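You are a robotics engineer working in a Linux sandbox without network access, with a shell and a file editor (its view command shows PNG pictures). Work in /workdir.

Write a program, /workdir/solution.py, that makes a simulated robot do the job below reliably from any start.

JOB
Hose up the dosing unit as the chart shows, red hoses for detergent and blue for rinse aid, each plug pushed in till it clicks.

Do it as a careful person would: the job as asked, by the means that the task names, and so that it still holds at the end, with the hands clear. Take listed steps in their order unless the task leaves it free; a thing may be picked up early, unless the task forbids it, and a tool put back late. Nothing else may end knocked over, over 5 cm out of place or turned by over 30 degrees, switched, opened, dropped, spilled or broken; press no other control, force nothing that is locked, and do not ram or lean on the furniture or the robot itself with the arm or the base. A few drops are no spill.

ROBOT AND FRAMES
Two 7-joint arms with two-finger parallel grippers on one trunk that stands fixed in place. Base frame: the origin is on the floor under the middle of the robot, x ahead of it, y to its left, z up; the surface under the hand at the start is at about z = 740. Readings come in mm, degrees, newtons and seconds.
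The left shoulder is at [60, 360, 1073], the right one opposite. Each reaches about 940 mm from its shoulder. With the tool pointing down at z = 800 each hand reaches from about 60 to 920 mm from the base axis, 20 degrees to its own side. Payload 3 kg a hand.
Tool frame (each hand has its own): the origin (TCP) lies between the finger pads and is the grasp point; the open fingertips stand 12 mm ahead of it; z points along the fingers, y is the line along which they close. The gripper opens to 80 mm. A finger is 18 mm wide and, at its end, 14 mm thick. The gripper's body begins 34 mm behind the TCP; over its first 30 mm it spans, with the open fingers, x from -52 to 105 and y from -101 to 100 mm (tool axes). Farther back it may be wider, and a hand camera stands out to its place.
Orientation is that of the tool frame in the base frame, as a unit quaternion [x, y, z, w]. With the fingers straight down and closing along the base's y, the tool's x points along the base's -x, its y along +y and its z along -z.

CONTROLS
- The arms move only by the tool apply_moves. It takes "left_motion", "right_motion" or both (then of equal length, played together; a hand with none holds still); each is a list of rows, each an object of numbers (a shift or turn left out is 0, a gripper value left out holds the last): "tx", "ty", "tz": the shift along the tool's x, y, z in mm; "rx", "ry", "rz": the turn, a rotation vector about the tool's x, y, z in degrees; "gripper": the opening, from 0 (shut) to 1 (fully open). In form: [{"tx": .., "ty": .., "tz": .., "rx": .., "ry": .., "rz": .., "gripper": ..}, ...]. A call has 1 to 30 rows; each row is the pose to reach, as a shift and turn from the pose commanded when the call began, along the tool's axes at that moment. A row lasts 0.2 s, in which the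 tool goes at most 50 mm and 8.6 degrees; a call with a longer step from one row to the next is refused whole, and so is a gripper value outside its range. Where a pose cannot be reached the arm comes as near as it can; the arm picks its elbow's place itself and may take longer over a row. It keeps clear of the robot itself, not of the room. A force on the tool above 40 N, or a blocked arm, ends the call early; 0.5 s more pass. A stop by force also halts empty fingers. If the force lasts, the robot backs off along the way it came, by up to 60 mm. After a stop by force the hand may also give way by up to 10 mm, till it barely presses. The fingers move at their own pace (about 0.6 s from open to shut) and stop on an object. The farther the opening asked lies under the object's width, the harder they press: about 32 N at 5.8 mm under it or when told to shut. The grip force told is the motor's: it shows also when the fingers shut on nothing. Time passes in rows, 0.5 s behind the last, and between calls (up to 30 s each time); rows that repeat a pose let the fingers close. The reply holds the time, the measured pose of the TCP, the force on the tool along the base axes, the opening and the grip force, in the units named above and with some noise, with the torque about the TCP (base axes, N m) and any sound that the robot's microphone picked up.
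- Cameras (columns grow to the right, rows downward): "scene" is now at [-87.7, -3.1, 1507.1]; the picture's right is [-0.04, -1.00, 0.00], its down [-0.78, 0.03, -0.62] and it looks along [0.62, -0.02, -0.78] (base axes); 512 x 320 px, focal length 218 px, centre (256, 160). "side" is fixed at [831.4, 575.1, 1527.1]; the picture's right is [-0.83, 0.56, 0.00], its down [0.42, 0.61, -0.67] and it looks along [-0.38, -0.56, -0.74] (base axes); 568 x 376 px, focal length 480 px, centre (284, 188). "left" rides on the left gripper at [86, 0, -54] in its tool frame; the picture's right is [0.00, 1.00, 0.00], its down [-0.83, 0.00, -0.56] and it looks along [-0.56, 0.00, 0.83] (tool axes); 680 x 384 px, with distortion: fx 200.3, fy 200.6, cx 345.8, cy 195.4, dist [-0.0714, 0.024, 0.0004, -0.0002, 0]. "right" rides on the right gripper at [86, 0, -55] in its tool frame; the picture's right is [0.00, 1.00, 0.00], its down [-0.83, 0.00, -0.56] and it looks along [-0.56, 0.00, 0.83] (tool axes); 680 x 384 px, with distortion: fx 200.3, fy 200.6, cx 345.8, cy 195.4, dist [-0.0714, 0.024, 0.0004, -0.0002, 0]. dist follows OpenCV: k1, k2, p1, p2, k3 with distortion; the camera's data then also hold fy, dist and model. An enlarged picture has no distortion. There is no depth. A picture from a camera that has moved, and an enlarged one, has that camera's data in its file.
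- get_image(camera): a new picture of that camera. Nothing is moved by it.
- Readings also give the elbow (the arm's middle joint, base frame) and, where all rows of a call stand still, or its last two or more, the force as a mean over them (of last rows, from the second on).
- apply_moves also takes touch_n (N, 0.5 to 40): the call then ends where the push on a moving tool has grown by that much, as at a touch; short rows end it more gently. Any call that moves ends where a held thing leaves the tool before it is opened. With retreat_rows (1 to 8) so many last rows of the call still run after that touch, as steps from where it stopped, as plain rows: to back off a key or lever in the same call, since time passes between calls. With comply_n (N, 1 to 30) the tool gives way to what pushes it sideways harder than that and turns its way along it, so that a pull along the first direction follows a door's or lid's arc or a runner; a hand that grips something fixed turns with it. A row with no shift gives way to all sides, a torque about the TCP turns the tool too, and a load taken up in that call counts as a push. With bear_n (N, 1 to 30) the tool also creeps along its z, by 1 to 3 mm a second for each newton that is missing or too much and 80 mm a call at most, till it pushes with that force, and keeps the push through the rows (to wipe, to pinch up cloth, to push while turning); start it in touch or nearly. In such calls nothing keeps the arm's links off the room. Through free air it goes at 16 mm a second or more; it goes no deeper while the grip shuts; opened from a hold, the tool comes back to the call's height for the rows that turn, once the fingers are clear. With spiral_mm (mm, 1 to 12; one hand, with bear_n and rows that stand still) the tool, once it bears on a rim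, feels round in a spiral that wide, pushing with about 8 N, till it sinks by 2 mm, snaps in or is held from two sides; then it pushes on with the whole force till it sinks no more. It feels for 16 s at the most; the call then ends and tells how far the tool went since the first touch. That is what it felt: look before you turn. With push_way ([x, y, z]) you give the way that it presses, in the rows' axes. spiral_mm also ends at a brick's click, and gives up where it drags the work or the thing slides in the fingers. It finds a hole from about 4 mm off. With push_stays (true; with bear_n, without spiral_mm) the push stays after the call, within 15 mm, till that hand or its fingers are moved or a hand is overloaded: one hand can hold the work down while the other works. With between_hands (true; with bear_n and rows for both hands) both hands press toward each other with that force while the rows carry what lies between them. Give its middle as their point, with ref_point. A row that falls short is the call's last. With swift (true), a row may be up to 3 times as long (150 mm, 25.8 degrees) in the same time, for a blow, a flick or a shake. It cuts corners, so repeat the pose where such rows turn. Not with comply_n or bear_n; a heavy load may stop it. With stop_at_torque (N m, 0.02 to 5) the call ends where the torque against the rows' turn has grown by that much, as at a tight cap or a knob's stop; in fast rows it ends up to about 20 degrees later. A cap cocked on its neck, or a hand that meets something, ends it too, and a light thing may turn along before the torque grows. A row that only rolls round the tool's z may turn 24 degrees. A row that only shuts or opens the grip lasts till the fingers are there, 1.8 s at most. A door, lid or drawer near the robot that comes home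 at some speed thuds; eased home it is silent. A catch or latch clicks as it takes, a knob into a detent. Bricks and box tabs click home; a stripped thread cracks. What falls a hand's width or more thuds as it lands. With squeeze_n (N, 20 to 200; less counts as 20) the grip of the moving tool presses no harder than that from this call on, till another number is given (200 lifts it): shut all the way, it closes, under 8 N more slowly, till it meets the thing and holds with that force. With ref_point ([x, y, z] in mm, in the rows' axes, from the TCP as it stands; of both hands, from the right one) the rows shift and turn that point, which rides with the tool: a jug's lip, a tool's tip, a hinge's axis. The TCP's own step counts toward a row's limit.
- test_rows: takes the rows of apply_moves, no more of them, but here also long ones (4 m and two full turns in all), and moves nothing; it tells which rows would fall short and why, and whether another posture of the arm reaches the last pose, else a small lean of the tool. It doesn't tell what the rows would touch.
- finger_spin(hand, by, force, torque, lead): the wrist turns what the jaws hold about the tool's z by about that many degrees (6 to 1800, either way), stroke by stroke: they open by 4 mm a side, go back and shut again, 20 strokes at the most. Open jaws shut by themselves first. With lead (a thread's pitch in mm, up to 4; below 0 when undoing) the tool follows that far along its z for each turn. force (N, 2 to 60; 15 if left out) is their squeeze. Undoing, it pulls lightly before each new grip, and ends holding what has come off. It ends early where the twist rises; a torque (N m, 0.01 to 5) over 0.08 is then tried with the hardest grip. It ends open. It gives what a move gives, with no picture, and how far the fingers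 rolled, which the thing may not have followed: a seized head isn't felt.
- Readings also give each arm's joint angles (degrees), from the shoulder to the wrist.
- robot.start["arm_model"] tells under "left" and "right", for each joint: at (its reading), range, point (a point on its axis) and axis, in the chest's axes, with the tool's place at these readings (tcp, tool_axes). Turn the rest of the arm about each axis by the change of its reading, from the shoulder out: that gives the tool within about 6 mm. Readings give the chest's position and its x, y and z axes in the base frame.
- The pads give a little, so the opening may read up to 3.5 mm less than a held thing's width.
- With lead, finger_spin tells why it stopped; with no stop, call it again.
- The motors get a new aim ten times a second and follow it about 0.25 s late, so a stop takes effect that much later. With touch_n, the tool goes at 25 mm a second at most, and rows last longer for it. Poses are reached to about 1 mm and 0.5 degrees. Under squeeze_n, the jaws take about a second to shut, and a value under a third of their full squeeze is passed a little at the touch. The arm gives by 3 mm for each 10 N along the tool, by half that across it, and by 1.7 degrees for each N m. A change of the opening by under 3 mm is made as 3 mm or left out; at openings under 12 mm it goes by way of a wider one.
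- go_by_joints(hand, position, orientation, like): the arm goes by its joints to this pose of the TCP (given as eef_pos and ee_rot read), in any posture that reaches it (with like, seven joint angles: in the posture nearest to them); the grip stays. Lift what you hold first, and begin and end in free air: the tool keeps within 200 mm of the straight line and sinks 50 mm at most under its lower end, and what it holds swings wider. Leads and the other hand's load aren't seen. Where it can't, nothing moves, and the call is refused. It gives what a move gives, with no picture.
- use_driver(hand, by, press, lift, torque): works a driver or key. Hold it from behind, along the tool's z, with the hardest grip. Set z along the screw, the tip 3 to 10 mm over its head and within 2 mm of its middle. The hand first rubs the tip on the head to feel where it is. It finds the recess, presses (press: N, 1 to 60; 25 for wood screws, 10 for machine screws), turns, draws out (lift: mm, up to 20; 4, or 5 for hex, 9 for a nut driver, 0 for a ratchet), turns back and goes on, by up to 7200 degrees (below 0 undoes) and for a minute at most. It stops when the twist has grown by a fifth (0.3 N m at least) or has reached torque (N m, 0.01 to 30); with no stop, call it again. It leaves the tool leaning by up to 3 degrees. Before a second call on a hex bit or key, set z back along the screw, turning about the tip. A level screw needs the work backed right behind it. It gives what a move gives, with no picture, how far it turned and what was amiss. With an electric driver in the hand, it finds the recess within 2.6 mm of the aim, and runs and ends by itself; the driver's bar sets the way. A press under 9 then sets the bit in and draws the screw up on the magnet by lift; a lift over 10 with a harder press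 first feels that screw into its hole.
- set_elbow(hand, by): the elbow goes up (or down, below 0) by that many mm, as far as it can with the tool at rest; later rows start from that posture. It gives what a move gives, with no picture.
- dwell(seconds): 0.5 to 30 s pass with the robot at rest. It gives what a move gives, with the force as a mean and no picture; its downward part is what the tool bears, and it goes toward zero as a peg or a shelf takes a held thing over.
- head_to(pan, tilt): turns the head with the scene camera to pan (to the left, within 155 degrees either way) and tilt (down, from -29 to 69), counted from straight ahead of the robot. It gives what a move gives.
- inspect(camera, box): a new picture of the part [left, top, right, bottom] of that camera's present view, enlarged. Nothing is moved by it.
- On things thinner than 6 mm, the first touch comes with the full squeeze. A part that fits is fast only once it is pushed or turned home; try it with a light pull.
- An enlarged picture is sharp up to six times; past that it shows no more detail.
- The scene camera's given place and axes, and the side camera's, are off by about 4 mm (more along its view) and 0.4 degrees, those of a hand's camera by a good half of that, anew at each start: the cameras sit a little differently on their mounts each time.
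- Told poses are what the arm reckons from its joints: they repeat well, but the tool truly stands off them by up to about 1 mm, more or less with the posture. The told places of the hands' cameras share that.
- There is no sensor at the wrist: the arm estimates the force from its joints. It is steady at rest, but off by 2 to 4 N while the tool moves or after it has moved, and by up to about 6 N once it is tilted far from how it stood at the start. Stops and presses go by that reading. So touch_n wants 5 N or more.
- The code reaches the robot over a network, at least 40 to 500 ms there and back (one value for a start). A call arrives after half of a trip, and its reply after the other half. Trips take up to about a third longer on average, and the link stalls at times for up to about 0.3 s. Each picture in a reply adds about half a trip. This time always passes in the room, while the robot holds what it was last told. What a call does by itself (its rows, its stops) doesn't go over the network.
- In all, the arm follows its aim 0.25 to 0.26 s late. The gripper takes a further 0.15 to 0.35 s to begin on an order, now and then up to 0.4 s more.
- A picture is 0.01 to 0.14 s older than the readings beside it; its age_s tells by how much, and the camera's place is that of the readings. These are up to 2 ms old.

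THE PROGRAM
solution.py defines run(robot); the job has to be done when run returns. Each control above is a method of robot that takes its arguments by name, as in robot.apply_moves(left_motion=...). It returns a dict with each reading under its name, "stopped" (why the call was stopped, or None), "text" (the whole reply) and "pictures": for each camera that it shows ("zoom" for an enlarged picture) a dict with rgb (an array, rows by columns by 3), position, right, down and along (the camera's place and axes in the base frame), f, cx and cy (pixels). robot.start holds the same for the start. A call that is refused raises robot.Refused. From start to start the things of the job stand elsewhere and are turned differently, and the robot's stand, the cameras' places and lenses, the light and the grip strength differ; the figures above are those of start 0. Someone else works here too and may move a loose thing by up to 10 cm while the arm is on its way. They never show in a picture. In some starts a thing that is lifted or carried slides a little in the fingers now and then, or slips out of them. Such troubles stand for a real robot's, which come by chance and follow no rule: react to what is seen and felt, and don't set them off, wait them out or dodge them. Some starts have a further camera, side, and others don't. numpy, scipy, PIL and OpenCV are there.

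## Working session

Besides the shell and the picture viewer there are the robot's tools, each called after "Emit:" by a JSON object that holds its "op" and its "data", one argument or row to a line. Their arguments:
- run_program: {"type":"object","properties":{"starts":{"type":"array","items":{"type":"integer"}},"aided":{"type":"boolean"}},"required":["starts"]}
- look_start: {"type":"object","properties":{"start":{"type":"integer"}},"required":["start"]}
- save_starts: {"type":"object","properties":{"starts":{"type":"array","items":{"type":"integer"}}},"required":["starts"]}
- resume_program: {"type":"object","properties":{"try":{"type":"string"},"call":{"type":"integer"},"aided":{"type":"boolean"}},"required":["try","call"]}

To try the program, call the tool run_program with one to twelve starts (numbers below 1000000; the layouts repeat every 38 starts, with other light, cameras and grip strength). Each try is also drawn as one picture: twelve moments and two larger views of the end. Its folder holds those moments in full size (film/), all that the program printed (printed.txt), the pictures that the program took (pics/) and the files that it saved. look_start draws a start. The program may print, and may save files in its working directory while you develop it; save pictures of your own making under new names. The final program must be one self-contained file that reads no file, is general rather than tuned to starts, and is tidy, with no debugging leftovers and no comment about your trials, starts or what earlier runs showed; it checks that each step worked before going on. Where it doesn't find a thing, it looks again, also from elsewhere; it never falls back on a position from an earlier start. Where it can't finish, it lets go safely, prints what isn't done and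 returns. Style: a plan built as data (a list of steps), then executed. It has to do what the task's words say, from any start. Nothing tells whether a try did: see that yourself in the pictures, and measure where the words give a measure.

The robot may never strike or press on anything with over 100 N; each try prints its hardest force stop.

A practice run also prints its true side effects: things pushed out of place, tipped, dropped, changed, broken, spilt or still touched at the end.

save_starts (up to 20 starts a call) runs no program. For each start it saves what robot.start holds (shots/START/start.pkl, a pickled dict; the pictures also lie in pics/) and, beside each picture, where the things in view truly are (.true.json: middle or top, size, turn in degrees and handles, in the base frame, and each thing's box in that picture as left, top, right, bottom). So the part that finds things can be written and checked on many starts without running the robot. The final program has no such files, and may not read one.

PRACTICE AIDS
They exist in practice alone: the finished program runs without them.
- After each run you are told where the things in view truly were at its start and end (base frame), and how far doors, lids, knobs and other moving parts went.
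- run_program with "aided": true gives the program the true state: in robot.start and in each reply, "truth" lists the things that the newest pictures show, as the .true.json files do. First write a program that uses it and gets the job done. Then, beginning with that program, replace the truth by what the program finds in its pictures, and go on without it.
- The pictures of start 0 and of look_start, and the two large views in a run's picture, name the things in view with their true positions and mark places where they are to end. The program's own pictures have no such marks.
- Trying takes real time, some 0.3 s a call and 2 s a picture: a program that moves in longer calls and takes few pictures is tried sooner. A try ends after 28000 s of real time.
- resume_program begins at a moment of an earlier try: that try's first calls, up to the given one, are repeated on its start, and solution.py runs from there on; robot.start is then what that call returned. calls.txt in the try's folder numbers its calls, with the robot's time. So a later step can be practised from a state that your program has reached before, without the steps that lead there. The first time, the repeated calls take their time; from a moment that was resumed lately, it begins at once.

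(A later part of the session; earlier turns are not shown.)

Emit:
{"op": "run_program", "data": {
  "starts": [1043,1044,1045,1046,1047,1049,1050,1051,1052,1053,1054,1055]
}}

```text
start 1043: the program ran to its end; ended at 592 s after 325 calls; force stops 1, the hardest at 40 N; side effects: none; picture: runs/051_start1043/film.png
truly, at the start (base frame, mm): red hose middle [329.0, 76.0, 744.0]; red hose plug middle [340.0, 337.0, 748.0], turned -3.0 degrees; red hose plug middle [334.0, -186.0, 748.0], turned 38.0 degrees; blue hose middle [380.0, -62.0, 744.0]; blue hose plug middle [352.0, 200.0, 748.0], turned -32.0 degrees; blue hose plug middle [378.0, -326.0, 748.0], turned -57.0 degrees; red hose middle [450.0, -110.0, 745.0]; red hose plug middle [443.0, 153.0, 749.0], turned 91.0 degrees; red hose plug middle [457.0, -373.0, 748.0], turned -65.0 degrees; blue hose middle [448.0, 82.0, 744.0]; blue hose plug middle [403.0, 342.0, 748.0], turned -62.0 degrees; blue hose plug middle [493.0, -177.0, 748.0], turned -63.0 degrees; blanking plug middle [558.0, -235.0, 798.0], turned 90.0 degrees; hose chart middle [701.0, -42.0, 903.0], turned -94.0 degrees; stacking post middle [378.0, 480.0, 785.0], turned 90.0 degrees; stacking post middle [378.0, 538.0, 785.0], turned 90.0 degrees
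truly, at the end (base frame, mm): red hose middle [569.0, 118.0, 961.0]; red hose plug middle [550.0, 245.0, 875.0], turned 145.0 degrees; red hose plug middle [548.0, 110.0, 838.0], turned -10.0 degrees; blue hose middle [614.0, -153.0, 928.0]; blue hose plug middle [548.0, -70.0, 838.0], turned -175.0 degrees; blue hose plug middle [558.0, -187.0, 798.0], turned 25.0 degrees; red hose middle [586.0, -124.0, 918.0]; red hose plug middle [548.0, 54.0, 838.0], turned 95.0 degrees; red hose plug middle [558.0, -283.0, 798.0], turned 35.0 degrees; blue hose middle [569.0, 136.0, 962.0]; blue hose plug middle [550.0, 325.0, 875.0], turned 142.0 degrees; blue hose plug middle [548.0, -14.0, 838.0], turned -99.0 degrees; blanking plug middle [558.0, -235.0, 798.0], turned 90.0 degrees; hose chart middle [701.0, -42.0, 903.0], turned -94.0 degrees; stacking post middle [378.0, 480.0, 785.0], turned 90.0 degrees
All four hoses have clicked in and are seen in their sockets.

start 1044: the program ran to its end; ended at 509 s after 323 calls; force stops 0; side effects: none; picture: runs/051_start1044/film.png
truly, at the start (base frame, mm): red hose middle [350.0, 126.0, 744.0]; red hose plug middle [352.0, 389.0, 748.0], turned -73.0 degrees; red hose plug middle [360.0, -138.0, 748.0], turned -81.0 degrees; blue hose middle [312.0, -47.0, 744.0]; blue hose plug middle [321.0, 216.0, 748.0], turned -79.0 degrees; blue hose plug middle [303.0, -311.0, 748.0], turned -87.0 degrees; red hose middle [459.0, -47.0, 744.0]; red hose plug middle [477.0, 216.0, 748.0], turned -66.0 degrees; red hose plug middle [441.0, -310.0, 748.0], turned -83.0 degrees; blue hose middle [405.0, 68.0, 744.0]; blue hose plug middle [421.0, 332.0, 748.0], turned -66.0 degrees; blue hose plug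 middle [389.0, -195.0, 748.0], turned -81.0 degrees; blanking plug middle [558.0, -235.0, 798.0], turned 90.0 degrees; hose chart middle [745.0, -82.0, 903.0], turned -100.0 degrees; cross divider middle [585.0, 567.0, 771.0], turned -90.0 degrees; cross divider middle [535.0, 567.0, 771.0], turned -90.0 degrees
truly, at the end (base frame, mm): red hose middle [591.0, 142.0, 974.0]; red hose plug middle [550.0, 245.0, 875.0], turned 145.0 degrees; red hose plug middle [548.0, 110.0, 838.0], turned -10.0 degrees; blue hose middle [603.0, -155.0, 936.0]; blue hose plug middle [548.0, -70.0, 838.0], turned -175.0 degrees; blue hose plug middle [558.0, -187.0, 798.0], turned 25.0 degrees; red hose middle [577.0, -123.0, 920.0]; red hose plug middle [547.0, 54.0, 838.0], turned 95.0 degrees; red hose plug middle [558.0, -283.0, 798.0], turned 36.0 degrees; blue hose middle [575.0, 140.0, 959.0]; blue hose plug middle [550.0, 325.0, 875.0], turned 142.0 degrees; blue hose plug middle [549.0, -14.0, 838.0], turned -9.0 degrees; blanking plug middle [558.0, -235.0, 798.0], turned 90.0 degrees; hose chart middle [745.0, -82.0, 903.0], turned -100.0 degrees; stacking post middle [378.0, 480.0, 785.0], turned 90.0 degrees
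All four hoses have clicked in and are seen in their sockets.

start 1045: the program ran to its end; ended at 596 s after 323 calls; force stops 0; side effects: none; picture: runs/051_start1045/film.png
truly, at the start (base frame, mm): red hose middle [281.0, 117.0, 744.0]; red hose plug middle [278.0, 380.0, 748.0], turned -61.0 degrees; red hose plug middle [283.0, -147.0, 748.0], turned -79.0 degrees; blue hose middle [371.0, -44.0, 744.0]; blue hose plug middle [341.0, 218.0, 748.0], turned -55.0 degrees; blue hose plug middle [402.0, -305.0, 748.0], turned -72.0 degrees; red hose middle [467.0, -92.0, 744.0]; red hose plug middle [467.0, 172.0, 748.0], turned -62.0 degrees; red hose plug middle [466.0, -355.0, 748.0], turned -79.0 degrees; blue hose middle [398.0, 131.0, 744.0]; blue hose plug middle [381.0, 394.0, 748.0], turned -58.0 degrees; blue hose plug middle [416.0, -132.0, 748.0], turned -75.0 degrees; blanking plug middle [558.0, -235.0, 798.0], turned 90.0 degrees; hose chart middle [749.0, 81.0, 903.0], turned -103.0 degrees; cross divider middle [585.0, 567.0, 771.0], turned -90.0 degrees; cross divider middle [535.0, 567.0, 771.0], turned -90.0 degrees
truly, at the end (base frame, mm): red hose middle [566.0, 143.0, 985.0]; red hose plug middle [550.0, 245.0, 875.0], turned 145.0 degrees; red hose plug middle [548.0, 110.0, 838.0], turned -10.0 degrees; blue hose middle [604.0, -154.0, 935.0]; blue hose plug middle [548.0, -70.0, 838.0], turned -175.0 degrees; blue hose plug middle [558.0, -187.0, 798.0], turned 25.0 degrees; red hose middle [579.0, -122.0, 920.0]; red hose plug middle [548.0, 54.0, 838.0], turned 95.0 degrees; red hose plug middle [558.0, -283.0, 798.0], turned 36.0 degrees; blue hose middle [555.0, 140.0, 965.0]; blue hose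 plug middle [550.0, 325.0, 875.0], turned 142.0 degrees; blue hose plug middle [548.0, -14.0, 838.0], turned -10.0 degrees; blanking plug middle [559.0, -235.0, 798.0], turned 90.0 degrees; hose chart middle [749.0, 81.0, 903.0], turned -103.0 degrees; stacking post middle [378.0, 480.0, 785.0], turned 90.0 degrees
All four hoses have clicked in and are seen in their sockets.

start 1046: the program ran to its end; ended at 653 s after 390 calls; force stops 0; side effects: none; picture: runs/051_start1046/film.png
truly, at the start (base frame, mm): red hose middle [377.0, 76.0, 746.0]; red hose plug middle [451.0, 330.0, 748.0], turned -75.0 degrees; red hose plug middle [303.0, -177.0, 748.0], turned 57.0 degrees; blue hose middle [348.0, -87.0, 744.0]; blue hose plug middle [320.0, 173.0, 748.0], turned 45.0 degrees; blue hose plug middle [367.0, -346.0, 748.0], turned 71.0 degrees; red hose middle [470.0, -120.0, 744.0]; red hose plug middle [431.0, 142.0, 748.0], turned -59.0 degrees; red hose plug middle [511.0, -381.0, 748.0], turned -47.0 degrees; blue hose middle [429.0, 12.0, 746.0]; blue hose plug middle [380.0, 272.0, 748.0], turned 71.0 degrees; blue hose plug middle [469.0, -249.0, 748.0], turned -76.0 degrees; blanking plug middle [558.0, -235.0, 798.0], turned 90.0 degrees; stacking post middle [378.0, 480.0, 785.0], turned 90.0 degrees; cross divider middle [535.0, 567.0, 771.0], turned -90.0 degrees; cross divider middle [585.0, 567.0, 771.0], turned -90.0 degrees
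truly, at the end (base frame, mm): red hose middle [579.0, -122.0, 920.0]; red hose plug middle [548.0, 54.0, 838.0], turned 95.0 degrees; red hose plug middle [558.0, -283.0, 798.0], turned 36.0 degrees; blue hose middle [604.0, -154.0, 935.0]; blue hose plug middle [548.0, -70.0, 838.0], turned -175.0 degrees; blue hose plug middle [558.0, -187.0, 798.0], turned 25.0 degrees; red hose middle [608.0, 152.0, 963.0]; red hose plug middle [550.0, 245.0, 875.0], turned 55.0 degrees; red hose plug middle [548.0, 110.0, 838.0], turned -10.0 degrees; blue hose middle [575.0, 142.0, 961.0]; blue hose plug middle [550.0, 325.0, 875.0], turned 142.0 degrees; blue hose plug middle [548.0, -14.0, 838.0], turned -10.0 degrees; blanking plug middle [558.0, -235.0, 798.0], turned 90.0 degrees; hose chart middle [752.0, 18.0, 903.0], turned -90.0 degrees; stacking post middle [378.0, 480.0, 785.0], turned 90.0 degrees
All four hoses have clicked in and are seen in their sockets.

start 1047: the program ran to its end; ended at 547 s after 326 calls; force stops 0; side effects: none; picture: runs/051_start1047/film.png
truly, at the start (base frame, mm): red hose middle [303.0, 55.0, 744.0]; red hose plug middle [286.0, 318.0, 748.0], turned -58.0 degrees; red hose plug middle [321.0, -208.0, 748.0], turned -75.0 degrees; blue hose middle [358.0, -40.0, 744.0]; blue hose plug middle [315.0, 221.0, 748.0], turned -53.0 degrees; blue hose plug middle [400.0, -300.0, 748.0], turned -70.0 degrees; red hose middle [479.0, -78.0, 744.0]; red hose plug middle [470.0, 186.0, 748.0], turned -60.0 degrees; red hose plug middle [487.0, -341.0, 748.0], turned -77.0 degrees; blue hose middle [446.0, 74.0, 744.0]; blue hose plug middle [478.0, 335.0, 748.0], turned -69.0 degrees; blue hose plug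 middle [414.0, -188.0, 748.0], turned -86.0 degrees; blanking plug middle [558.0, -235.0, 798.0], turned 90.0 degrees; hose chart middle [762.0, -4.0, 903.0], turned -94.0 degrees; stacking post middle [378.0, 480.0, 785.0], turned 90.0 degrees; cross divider middle [585.0, 567.0, 771.0], turned -90.0 degrees
truly, at the end (base frame, mm): red hose middle [583.0, 144.0, 979.0]; red hose plug middle [550.0, 245.0, 875.0], turned 145.0 degrees; red hose plug middle [548.0, 110.0, 838.0], turned -10.0 degrees; blue hose middle [604.0, -155.0, 935.0]; blue hose plug middle [548.0, -70.0, 838.0], turned -175.0 degrees; blue hose plug middle [558.0, -187.0, 798.0], turned 25.0 degrees; red hose middle [578.0, -123.0, 920.0]; red hose plug middle [548.0, 54.0, 838.0], turned 95.0 degrees; red hose plug middle [558.0, -283.0, 798.0], turned 35.0 degrees; blue hose middle [559.0, 146.0, 960.0]; blue hose plug middle [550.0, 325.0, 875.0], turned 51.0 degrees; blue hose plug middle [548.0, -14.0, 838.0], turned -10.0 degrees; blanking plug middle [558.0, -235.0, 798.0], turned 90.0 degrees; stacking post middle [378.0, 480.0, 785.0], turned 90.0 degrees; hose chart middle [762.0, -4.0, 903.0], turned -94.0 degrees
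All four hoses have clicked in and are seen in their sockets.

start 1049: the program ran to its end; ended at 791 s after 473 calls; force stops 0; side effects: none; picture: runs/051_start1049/film.png
truly, at the start (base frame, mm): red hose middle [294.0, 136.0, 744.0]; red hose plug middle [294.0, 399.0, 748.0], turned -62.0 degrees; red hose plug middle [294.0, -128.0, 748.0], turned -79.0 degrees; blue hose middle [447.0, -124.0, 744.0]; blue hose plug middle [483.0, 137.0, 748.0], turned 34.0 degrees; blue hose plug middle [407.0, -383.0, 748.0], turned 33.0 degrees; red hose middle [416.0, -35.0, 746.0]; red hose plug middle [413.0, 229.0, 748.0], turned -90.0 degrees; red hose plug middle [457.0, -294.0, 749.0], turned 114.0 degrees; blue hose middle [446.0, 145.0, 744.0]; blue hose plug middle [491.0, 403.0, 748.0], turned 45.0 degrees; blue hose plug middle [377.0, -106.0, 748.0], turned -93.0 degrees; blanking plug middle [558.0, -235.0, 798.0], turned 90.0 degrees; hose chart middle [743.0, -58.0, 903.0], turned -105.0 degrees; stacking post middle [378.0, 480.0, 785.0], turned 90.0 degrees
truly, at the end (base frame, mm): red hose middle [575.0, 144.0, 982.0]; red hose plug middle [550.0, 245.0, 875.0], turned 145.0 degrees; red hose plug middle [548.0, 110.0, 838.0], turned -10.0 degrees; blue hose middle [553.0, 146.0, 961.0]; blue hose plug middle [550.0, 325.0, 875.0], turned 52.0 degrees; blue hose plug middle [549.0, -14.0, 838.0], turned -10.0 degrees; red hose middle [593.0, -122.0, 918.0]; red hose plug middle [547.0, 54.0, 838.0], turned -175.0 degrees; red hose plug middle [558.0, -283.0, 798.0], turned 35.0 degrees; blue hose middle [624.0, -139.0, 920.0]; blue hose plug middle [548.0, -70.0, 838.0], turned -175.0 degrees; blue hose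 plug middle [558.0, -187.0, 798.0], turned 26.0 degrees; blanking plug middle [558.0, -235.0, 798.0], turned 90.0 degrees; hose chart middle [743.0, -58.0, 903.0], turned -105.0 degrees; stacking post middle [378.0, 480.0, 785.0], turned 90.0 degrees
All four hoses have clicked in and are seen in their sockets.

start 1050: the program ran to its end; ended at 776 s after 427 calls; force stops 0; side effects: none; picture: runs/051_start1050/film.png
truly, at the start (base frame, mm): red hose middle [287.0, 90.0, 744.0]; red hose plug middle [282.0, 354.0, 748.0], turned -61.0 degrees; red hose plug middle [293.0, -173.0, 748.0], turned -78.0 degrees; blue hose middle [455.0, 49.0, 744.0]; blue hose plug middle [432.0, 312.0, 748.0], turned -57.0 degrees; blue hose plug middle [478.0, -213.0, 748.0], turned -74.0 degrees; red hose middle [416.0, -121.0, 744.0]; red hose plug middle [409.0, 142.0, 748.0], turned -60.0 degrees; red hose plug middle [422.0, -385.0, 748.0], turned -78.0 degrees; blue hose middle [388.0, -16.0, 744.0]; blue hose plug middle [393.0, 248.0, 748.0], turned -63.0 degrees; blue hose plug middle [382.0, -279.0, 748.0], turned -80.0 degrees; blanking plug middle [558.0, -285.0, 798.0], turned 90.0 degrees; hose chart middle [755.0, -115.0, 903.0], turned -106.0 degrees
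truly, at the end (base frame, mm): red hose middle [582.0, 94.0, 979.0]; red hose plug middle [550.0, 195.0, 875.0], turned 145.0 degrees; red hose plug middle [548.0, 60.0, 838.0], turned -10.0 degrees; blue hose middle [555.0, 94.0, 960.0]; blue hose plug middle [550.0, 275.0, 875.0], turned 51.0 degrees; blue hose plug middle [549.0, -64.0, 838.0], turned -10.0 degrees; red hose middle [598.0, -176.0, 912.0]; red hose plug middle [548.0, 4.0, 838.0], turned 95.0 degrees; red hose plug middle [558.0, -333.0, 798.0], turned 35.0 degrees; blue hose middle [627.0, -197.0, 914.0]; blue hose plug middle [548.0, -120.0, 838.0], turned -175.0 degrees; blue hose plug middle [558.0, -237.0, 798.0], turned 25.0 degrees; blanking plug middle [558.0, -285.0, 798.0], turned 90.0 degrees; hose chart middle [755.0, -115.0, 903.0], turned -106.0 degrees; stacking post middle [378.0, 430.0, 785.0], turned 90.0 degrees
Trying anew: stopped in row 1 (right hand): the held thing left the tool.
Trying anew: stopped in row 5 (left hand): the held thing left the tool.
All four hoses have clicked in and are seen in their sockets.

start 1051: the program ran to its end; ended at 849 s after 538 calls; force stops 0; side effects: none; picture: runs/051_start1051/film.png
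truly, at the start (base frame, mm): red hose middle [302.0, 125.0, 744.0]; red hose plug middle [317.0, 388.0, 748.0], turned -65.0 degrees; red hose plug middle [287.0, -138.0, 748.0], turned -81.0 degrees; blue hose middle [341.0, -3.0, 744.0]; blue hose plug middle [357.0, 260.0, 748.0], turned -70.0 degrees; blue hose plug middle [324.0, -266.0, 748.0], turned -82.0 degrees; red hose middle [461.0, -58.0, 745.0]; red hose plug middle [419.0, 203.0, 749.0], turned 103.0 degrees; red hose plug middle [498.0, -320.0, 748.0], turned 61.0 degrees; blue hose middle [423.0, 84.0, 746.0]; blue hose plug middle [373.0, 339.0, 748.0], turned 51.0 degrees; blue hose plug middle [423.0, -170.0, 748.0], turned 60.0 degrees; blanking plug middle [558.0, -235.0, 798.0], turned 90.0 degrees; hose chart middle [743.0, -64.0, 903.0], turned -107.0 degrees; stacking post middle [378.0, 480.0, 785.0], turned 90.0 degrees; cross divider middle [535.0, 567.0, 771.0], turned -90.0 degrees
truly, at the end (base frame, mm): red hose middle [574.0, 142.0, 982.0]; red hose plug middle [550.0, 245.0, 875.0], turned 144.0 degrees; red hose plug middle [548.0, 110.0, 838.0], turned -10.0 degrees; blue hose middle [622.0, -149.0, 920.0]; blue hose plug middle [548.0, -70.0, 838.0], turned -175.0 degrees; blue hose plug middle [558.0, -187.0, 798.0], turned 25.0 degrees; red hose middle [592.0, -124.0, 914.0]; red hose plug middle [548.0, 54.0, 838.0], turned 95.0 degrees; red hose plug middle [558.0, -283.0, 798.0], turned 36.0 degrees; blue hose middle [557.0, 137.0, 963.0]; blue hose plug middle [550.0, 325.0, 875.0], turned 142.0 degrees; blue hose plug middle [548.0, -14.0, 838.0], turned -10.0 degrees; blanking plug middle [558.0, -235.0, 798.0], turned 90.0 degrees; hose chart middle [743.0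, -64.0, 903.0], turned -107.0 degrees; stacking post middle [378.0, 480.0, 785.0], turned 90.0 degrees
All four hoses have clicked in and are seen in their sockets.

start 1052: the program ran to its end; ended at 667 s after 371 calls; force stops 0; side effects: none; picture: runs/051_start1052/film.png
truly, at the start (base frame, mm): red hose middle [296.0, 98.0, 744.0]; red hose plug middle [300.0, 361.0, 748.0], turned -63.0 degrees; red hose plug middle [292.0, -166.0, 748.0], turned -80.0 degrees; blue hose middle [401.0, -133.0, 744.0]; blue hose plug middle [340.0, 120.0, 748.0], turned 31.0 degrees; blue hose plug middle [451.0, -386.0, 748.0], turned 95.0 degrees; red hose middle [420.0, -35.0, 746.0]; red hose plug middle [412.0, 227.0, 748.0], turned 7.0 degrees; red hose plug middle [384.0, -294.0, 748.0], turned 52.0 degrees; blue hose middle [467.0, 57.0, 744.0]; blue hose plug middle [459.0, 321.0, 748.0], turned -80.0 degrees; blue hose plug middle [496.0, -206.0, 748.0], turned -74.0 degrees; blanking plug middle [558.0, -235.0, 798.0], turned 90.0 degrees; hose chart middle [787.0, -25.0, 903.0], turned -82.0 degrees; cross divider middle [585.0, 567.0, 771.0], turned -90.0 degrees; stacking post middle [378.0, 480.0, 785.0], turned 90.0 degrees
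truly, at the end (base frame, mm): red hose middle [578.0, 142.0, 981.0]; red hose plug middle [550.0, 245.0, 875.0], turned 145.0 degrees; red hose plug middle [548.0, 110.0, 838.0], turned -10.0 degrees; blue hose middle [610.0, -154.0, 931.0]; blue hose plug middle [548.0, -70.0, 838.0], turned -175.0 degrees; blue hose plug middle [558.0, -187.0, 798.0], turned 25.0 degrees; red hose middle [579.0, -130.0, 923.0]; red hose plug middle [548.0, 54.0, 838.0], turned -175.0 degrees; red hose plug middle [558.0, -283.0, 798.0], turned 36.0 degrees; blue hose middle [564.0, 140.0, 963.0]; blue hose plug middle [550.0, 325.0, 875.0], turned 142.0 degrees; blue hose plug middle [548.0, -14.0, 838.0], turned -10.0 degrees; blanking plug middle [559.0, -235.0, 798.0], turned 90.0 degrees; stacking post middle [378.0, 480.0, 785.0], turned 90.0 degrees; hose chart middle [787.0, -25.0, 903.0], turned -82.0 degrees
All four hoses have clicked in and are seen in their sockets.

start 1053: the program ran to its end; ended at 554 s after 348 calls; force stops 0; side effects: none; picture: runs/051_start1053/film.png
truly, at the start (base frame, mm): red hose middle [412.0, 78.0, 744.0]; red hose plug middle [408.0, 341.0, 748.0], turned -62.0 degrees; red hose plug middle [416.0, -186.0, 748.0], turned -76.0 degrees; blue hose middle [491.0, -139.0, 744.0]; blue hose plug middle [451.0, 113.0, 748.0], turned 22.0 degrees; blue hose plug middle [549.0, -389.0, 748.0], turned 142.0 degrees; red hose middle [511.0, -69.0, 746.0]; red hose plug middle [550.0, 192.0, 748.0], turned -65.0 degrees; red hose plug middle [476.0, -331.0, 748.0], turned 39.0 degrees; blue hose middle [470.0, 69.0, 745.0]; blue hose plug middle [465.0, 334.0, 748.0], turned -81.0 degrees; blue hose plug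 middle [470.0, -195.0, 749.0], turned 92.0 degrees; blanking plug middle [658.0, -235.0, 798.0], turned 90.0 degrees; stacking post middle [478.0, 480.0, 785.0], turned 90.0 degrees; hose chart middle [888.0, 31.0, 903.0], turned -96.0 degrees; stacking post middle [478.0, 538.0, 785.0], turned 90.0 degrees
truly, at the end (base frame, mm): red hose middle [661.0, 144.0, 986.0]; red hose plug middle [650.0, 245.0, 875.0], turned 145.0 degrees; red hose plug middle [648.0, 110.0, 838.0], turned -10.0 degrees; blue hose middle [644.0, 140.0, 965.0]; blue hose plug middle [650.0, 325.0, 875.0], turned 142.0 degrees; blue hose plug middle [648.0, -14.0, 838.0], turned -10.0 degrees; red hose middle [683.0, -123.0, 918.0]; red hose plug middle [648.0, 54.0, 838.0], turned 95.0 degrees; red hose plug middle [658.0, -283.0, 798.0], turned 35.0 degrees; blue hose middle [710.0, -153.0, 931.0]; blue hose plug middle [648.0, -70.0, 838.0], turned -175.0 degrees; blue hose plug middle [658.0, -187.0, 798.0], turned 25.0 degrees; blanking plug middle [658.0, -235.0, 798.0], turned 90.0 degrees; stacking post middle [478.0, 480.0, 785.0], turned 90.0 degrees; hose chart middle [888.0, 31.0, 903.0], turned -96.0 degrees
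All four hoses have clicked in and are seen in their sockets.

start 1054: the program ran to its end; ended at 539 s after 327 calls; force stops 0; side effects: none; picture: runs/051_start1054/film.png
truly, at the start (base frame, mm): red hose middle [314.0, 140.0, 744.0]; red hose plug middle [327.0, 403.0, 748.0], turned -65.0 degrees; red hose plug middle [301.0, -123.0, 748.0], turned -82.0 degrees; blue hose middle [385.0, -126.0, 744.0]; blue hose plug middle [371.0, 137.0, 748.0], turned -75.0 degrees; blue hose plug middle [376.0, -388.0, 748.0], turned -103.0 degrees; red hose middle [442.0, 8.0, 744.0]; red hose plug middle [459.0, 270.0, 748.0], turned -39.0 degrees; red hose plug middle [443.0, -256.0, 748.0], turned 3.0 degrees; blue hose middle [440.0, 107.0, 746.0]; blue hose plug middle [378.0, 358.0, 748.0], turned -85.0 degrees; blue hose plug middle [483.0, -144.0, 748.0], turned 155.0 degrees; blanking plug middle [558.0, -235.0, 798.0], turned 90.0 degrees; hose chart middle [768.0, 21.0, 903.0], turned -94.0 degrees; stacking post middle [378.0, 480.0, 785.0], turned 90.0 degrees
truly, at the end (base frame, mm): red hose middle [589.0, 141.0, 975.0]; red hose plug middle [550.0, 245.0, 875.0], turned 145.0 degrees; red hose plug middle [548.0, 110.0, 838.0], turned -10.0 degrees; blue hose middle [605.0, -154.0, 935.0]; blue hose plug middle [548.0, -70.0, 838.0], turned -175.0 degrees; blue hose plug middle [558.0, -187.0, 798.0], turned 25.0 degrees; red hose middle [580.0, -124.0, 924.0]; red hose plug middle [547.0, 54.0, 838.0], turned -175.0 degrees; red hose plug middle [558.0, -283.0, 798.0], turned 35.0 degrees; blue hose middle [573.0, 141.0, 961.0]; blue hose plug middle [550.0, 325.0, 875.0], turned 141.0 degrees; blue hose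 plug middle [548.0, -14.0, 838.0], turned -10.0 degrees; blanking plug middle [558.0, -235.0, 798.0], turned 90.0 degrees; stacking post middle [378.0, 480.0, 785.0], turned 90.0 degrees; hose chart middle [768.0, 21.0, 903.0], turned -94.0 degrees
All four hoses have clicked in and are seen in their sockets.

start 1055: the program ran to its end; ended at 624 s after 379 calls; force stops 1, the hardest at 40 N; side effects: none; picture: runs/051_start1055/film.png
truly, at the start (base frame, mm): red hose middle [295.0, 94.0, 744.0]; red hose plug middle [275.0, 357.0, 748.0], turned -58.0 degrees; red hose plug middle [315.0, -168.0, 748.0], turned -73.0 degrees; blue hose middle [424.0, -4.0, 744.0]; blue hose plug middle [355.0, 248.0, 748.0], turned 67.0 degrees; blue hose plug middle [481.0, -259.0, 748.0], turned 42.0 degrees; red hose middle [377.0, -16.0, 746.0]; red hose plug middle [440.0, 240.0, 748.0], turned 52.0 degrees; red hose plug middle [326.0, -274.0, 748.0], turned 46.0 degrees; blue hose middle [366.0, 105.0, 744.0]; blue hose plug middle [333.0, 360.0, 748.0], turned 12.0 degrees; blue hose plug middle [422.0, -148.0, 748.0], turned 114.0 degrees; blanking plug middle [558.0, -235.0, 798.0], turned 90.0 degrees; hose chart middle [760.0, 120.0, 903.0], turned -104.0 degrees; stacking post middle [378.0, 480.0, 785.0], turned 90.0 degrees; cross divider middle [585.0, 567.0, 771.0], turned -90.0 degrees
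truly, at the end (base frame, mm): red hose middle [588.0, 141.0, 976.0]; red hose plug middle [550.0, 245.0, 875.0], turned 145.0 degrees; red hose plug middle [548.0, 110.0, 838.0], turned -10.0 degrees; blue hose middle [570.0, 140.0, 963.0]; blue hose plug middle [550.0, 325.0, 875.0], turned 142.0 degrees; blue hose plug middle [548.0, -14.0, 838.0], turned -10.0 degrees; red hose middle [584.0, -125.0, 922.0]; red hose plug middle [548.0, 54.0, 838.0], turned -176.0 degrees; red hose plug middle [558.0, -283.0, 798.0], turned 34.0 degrees; blue hose middle [610.0, -153.0, 931.0]; blue hose plug middle [548.0, -70.0, 838.0], turned -175.0 degrees; blue hose plug middle [558.0, -187.0, 798.0], turned 25.0 degrees; blanking plug middle [558.0, -235.0, 798.0], turned 90.0 degrees; hose chart middle [760.0, 120.0, 903.0], turned -104.0 degrees; stacking post middle [378.0, 480.0, 785.0], turned 90.0 degrees
All four hoses have clicked in and are seen in their sockets.
```

View /workdir/runs/051_start1050/film.png

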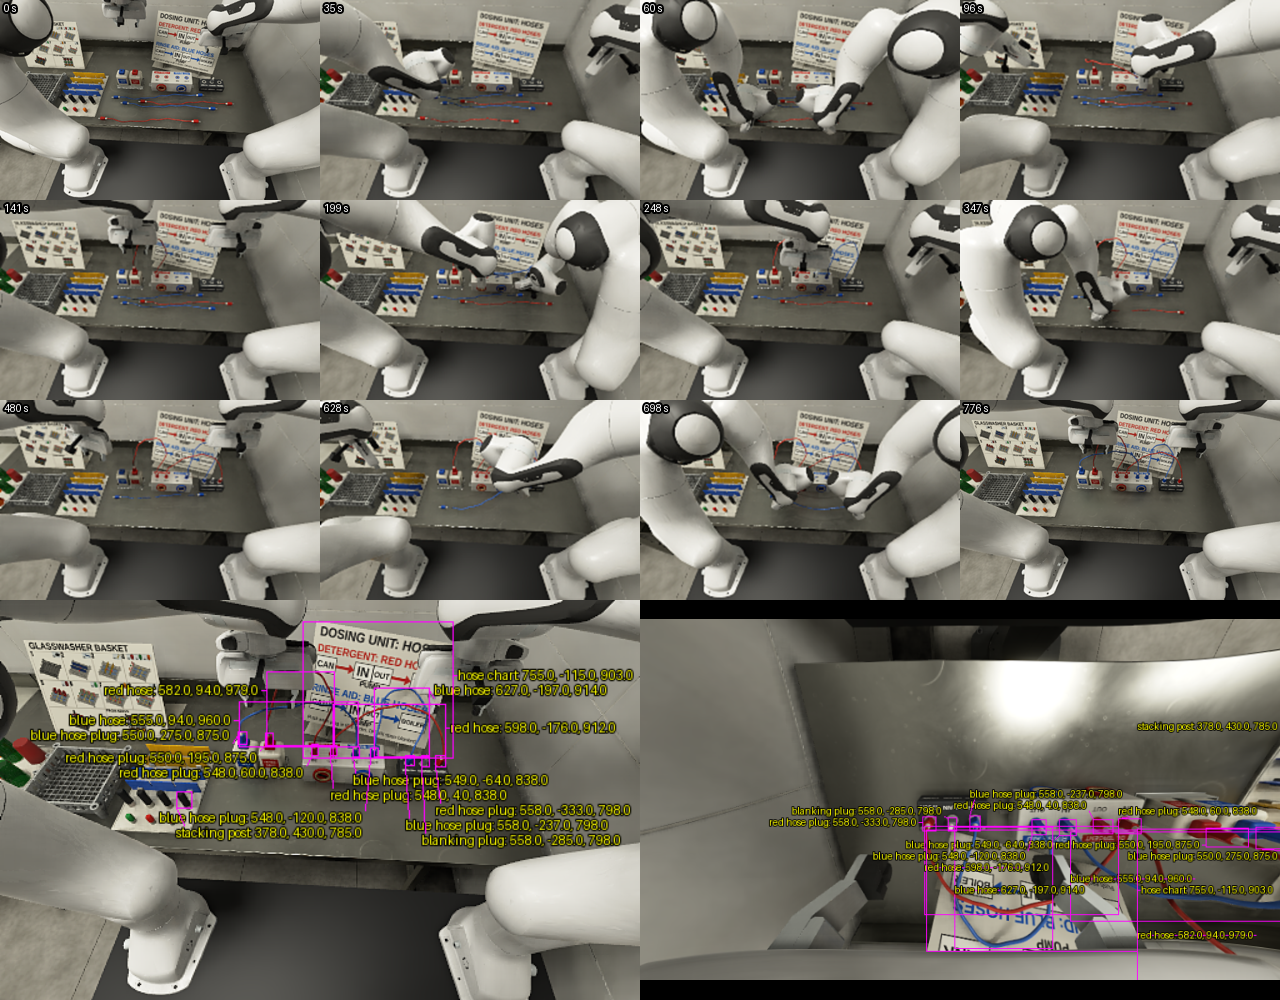

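```bash
cd /workdir && cmp solution.py runs/051_start1055/solution.py && cmp solution.py runs/050_start1056/solution.py && echo identical; grep -c "" solution.py; grep -n -E "open\(|pickle|truth|imwrite|LOG" solution.py; grep -H "Trying" runs/05[01]_*/printed.txt
```

```text
identical
1406
runs/050_start1039/printed.txt:Trying anew: a plug has shifted in the fingers.
runs/050_start1040/printed.txt:Trying anew: stopped (left hand): the held thing left the tool.
runs/050_start1040/printed.txt:Trying anew: the hose no longer lies where it was seen.
runs/050_start1040/printed.txt:Trying anew: the hose no longer lies where it was seen.
runs/050_start1040/printed.txt:Trying anew: stopped in row 2 (right hand): the held thing left the tool.
runs/050_start1040/printed.txt:Trying anew: a plug has shifted in the fingers.
runs/050_start1040/printed.txt:Trying anew: a plug has shifted in the fingers.
runs/050_start1059/printed.txt:Trying anew: a finger came down on something.
runs/050_start1075/printed.txt:Trying anew: a plug has shifted in the fingers.
runs/051_start1050/printed.txt:Trying anew: stopped in row 1 (right hand): the held thing left the tool.
runs/051_start1050/printed.txt:Trying anew: stopped in row 5 (left hand): the held thing left the tool.
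```

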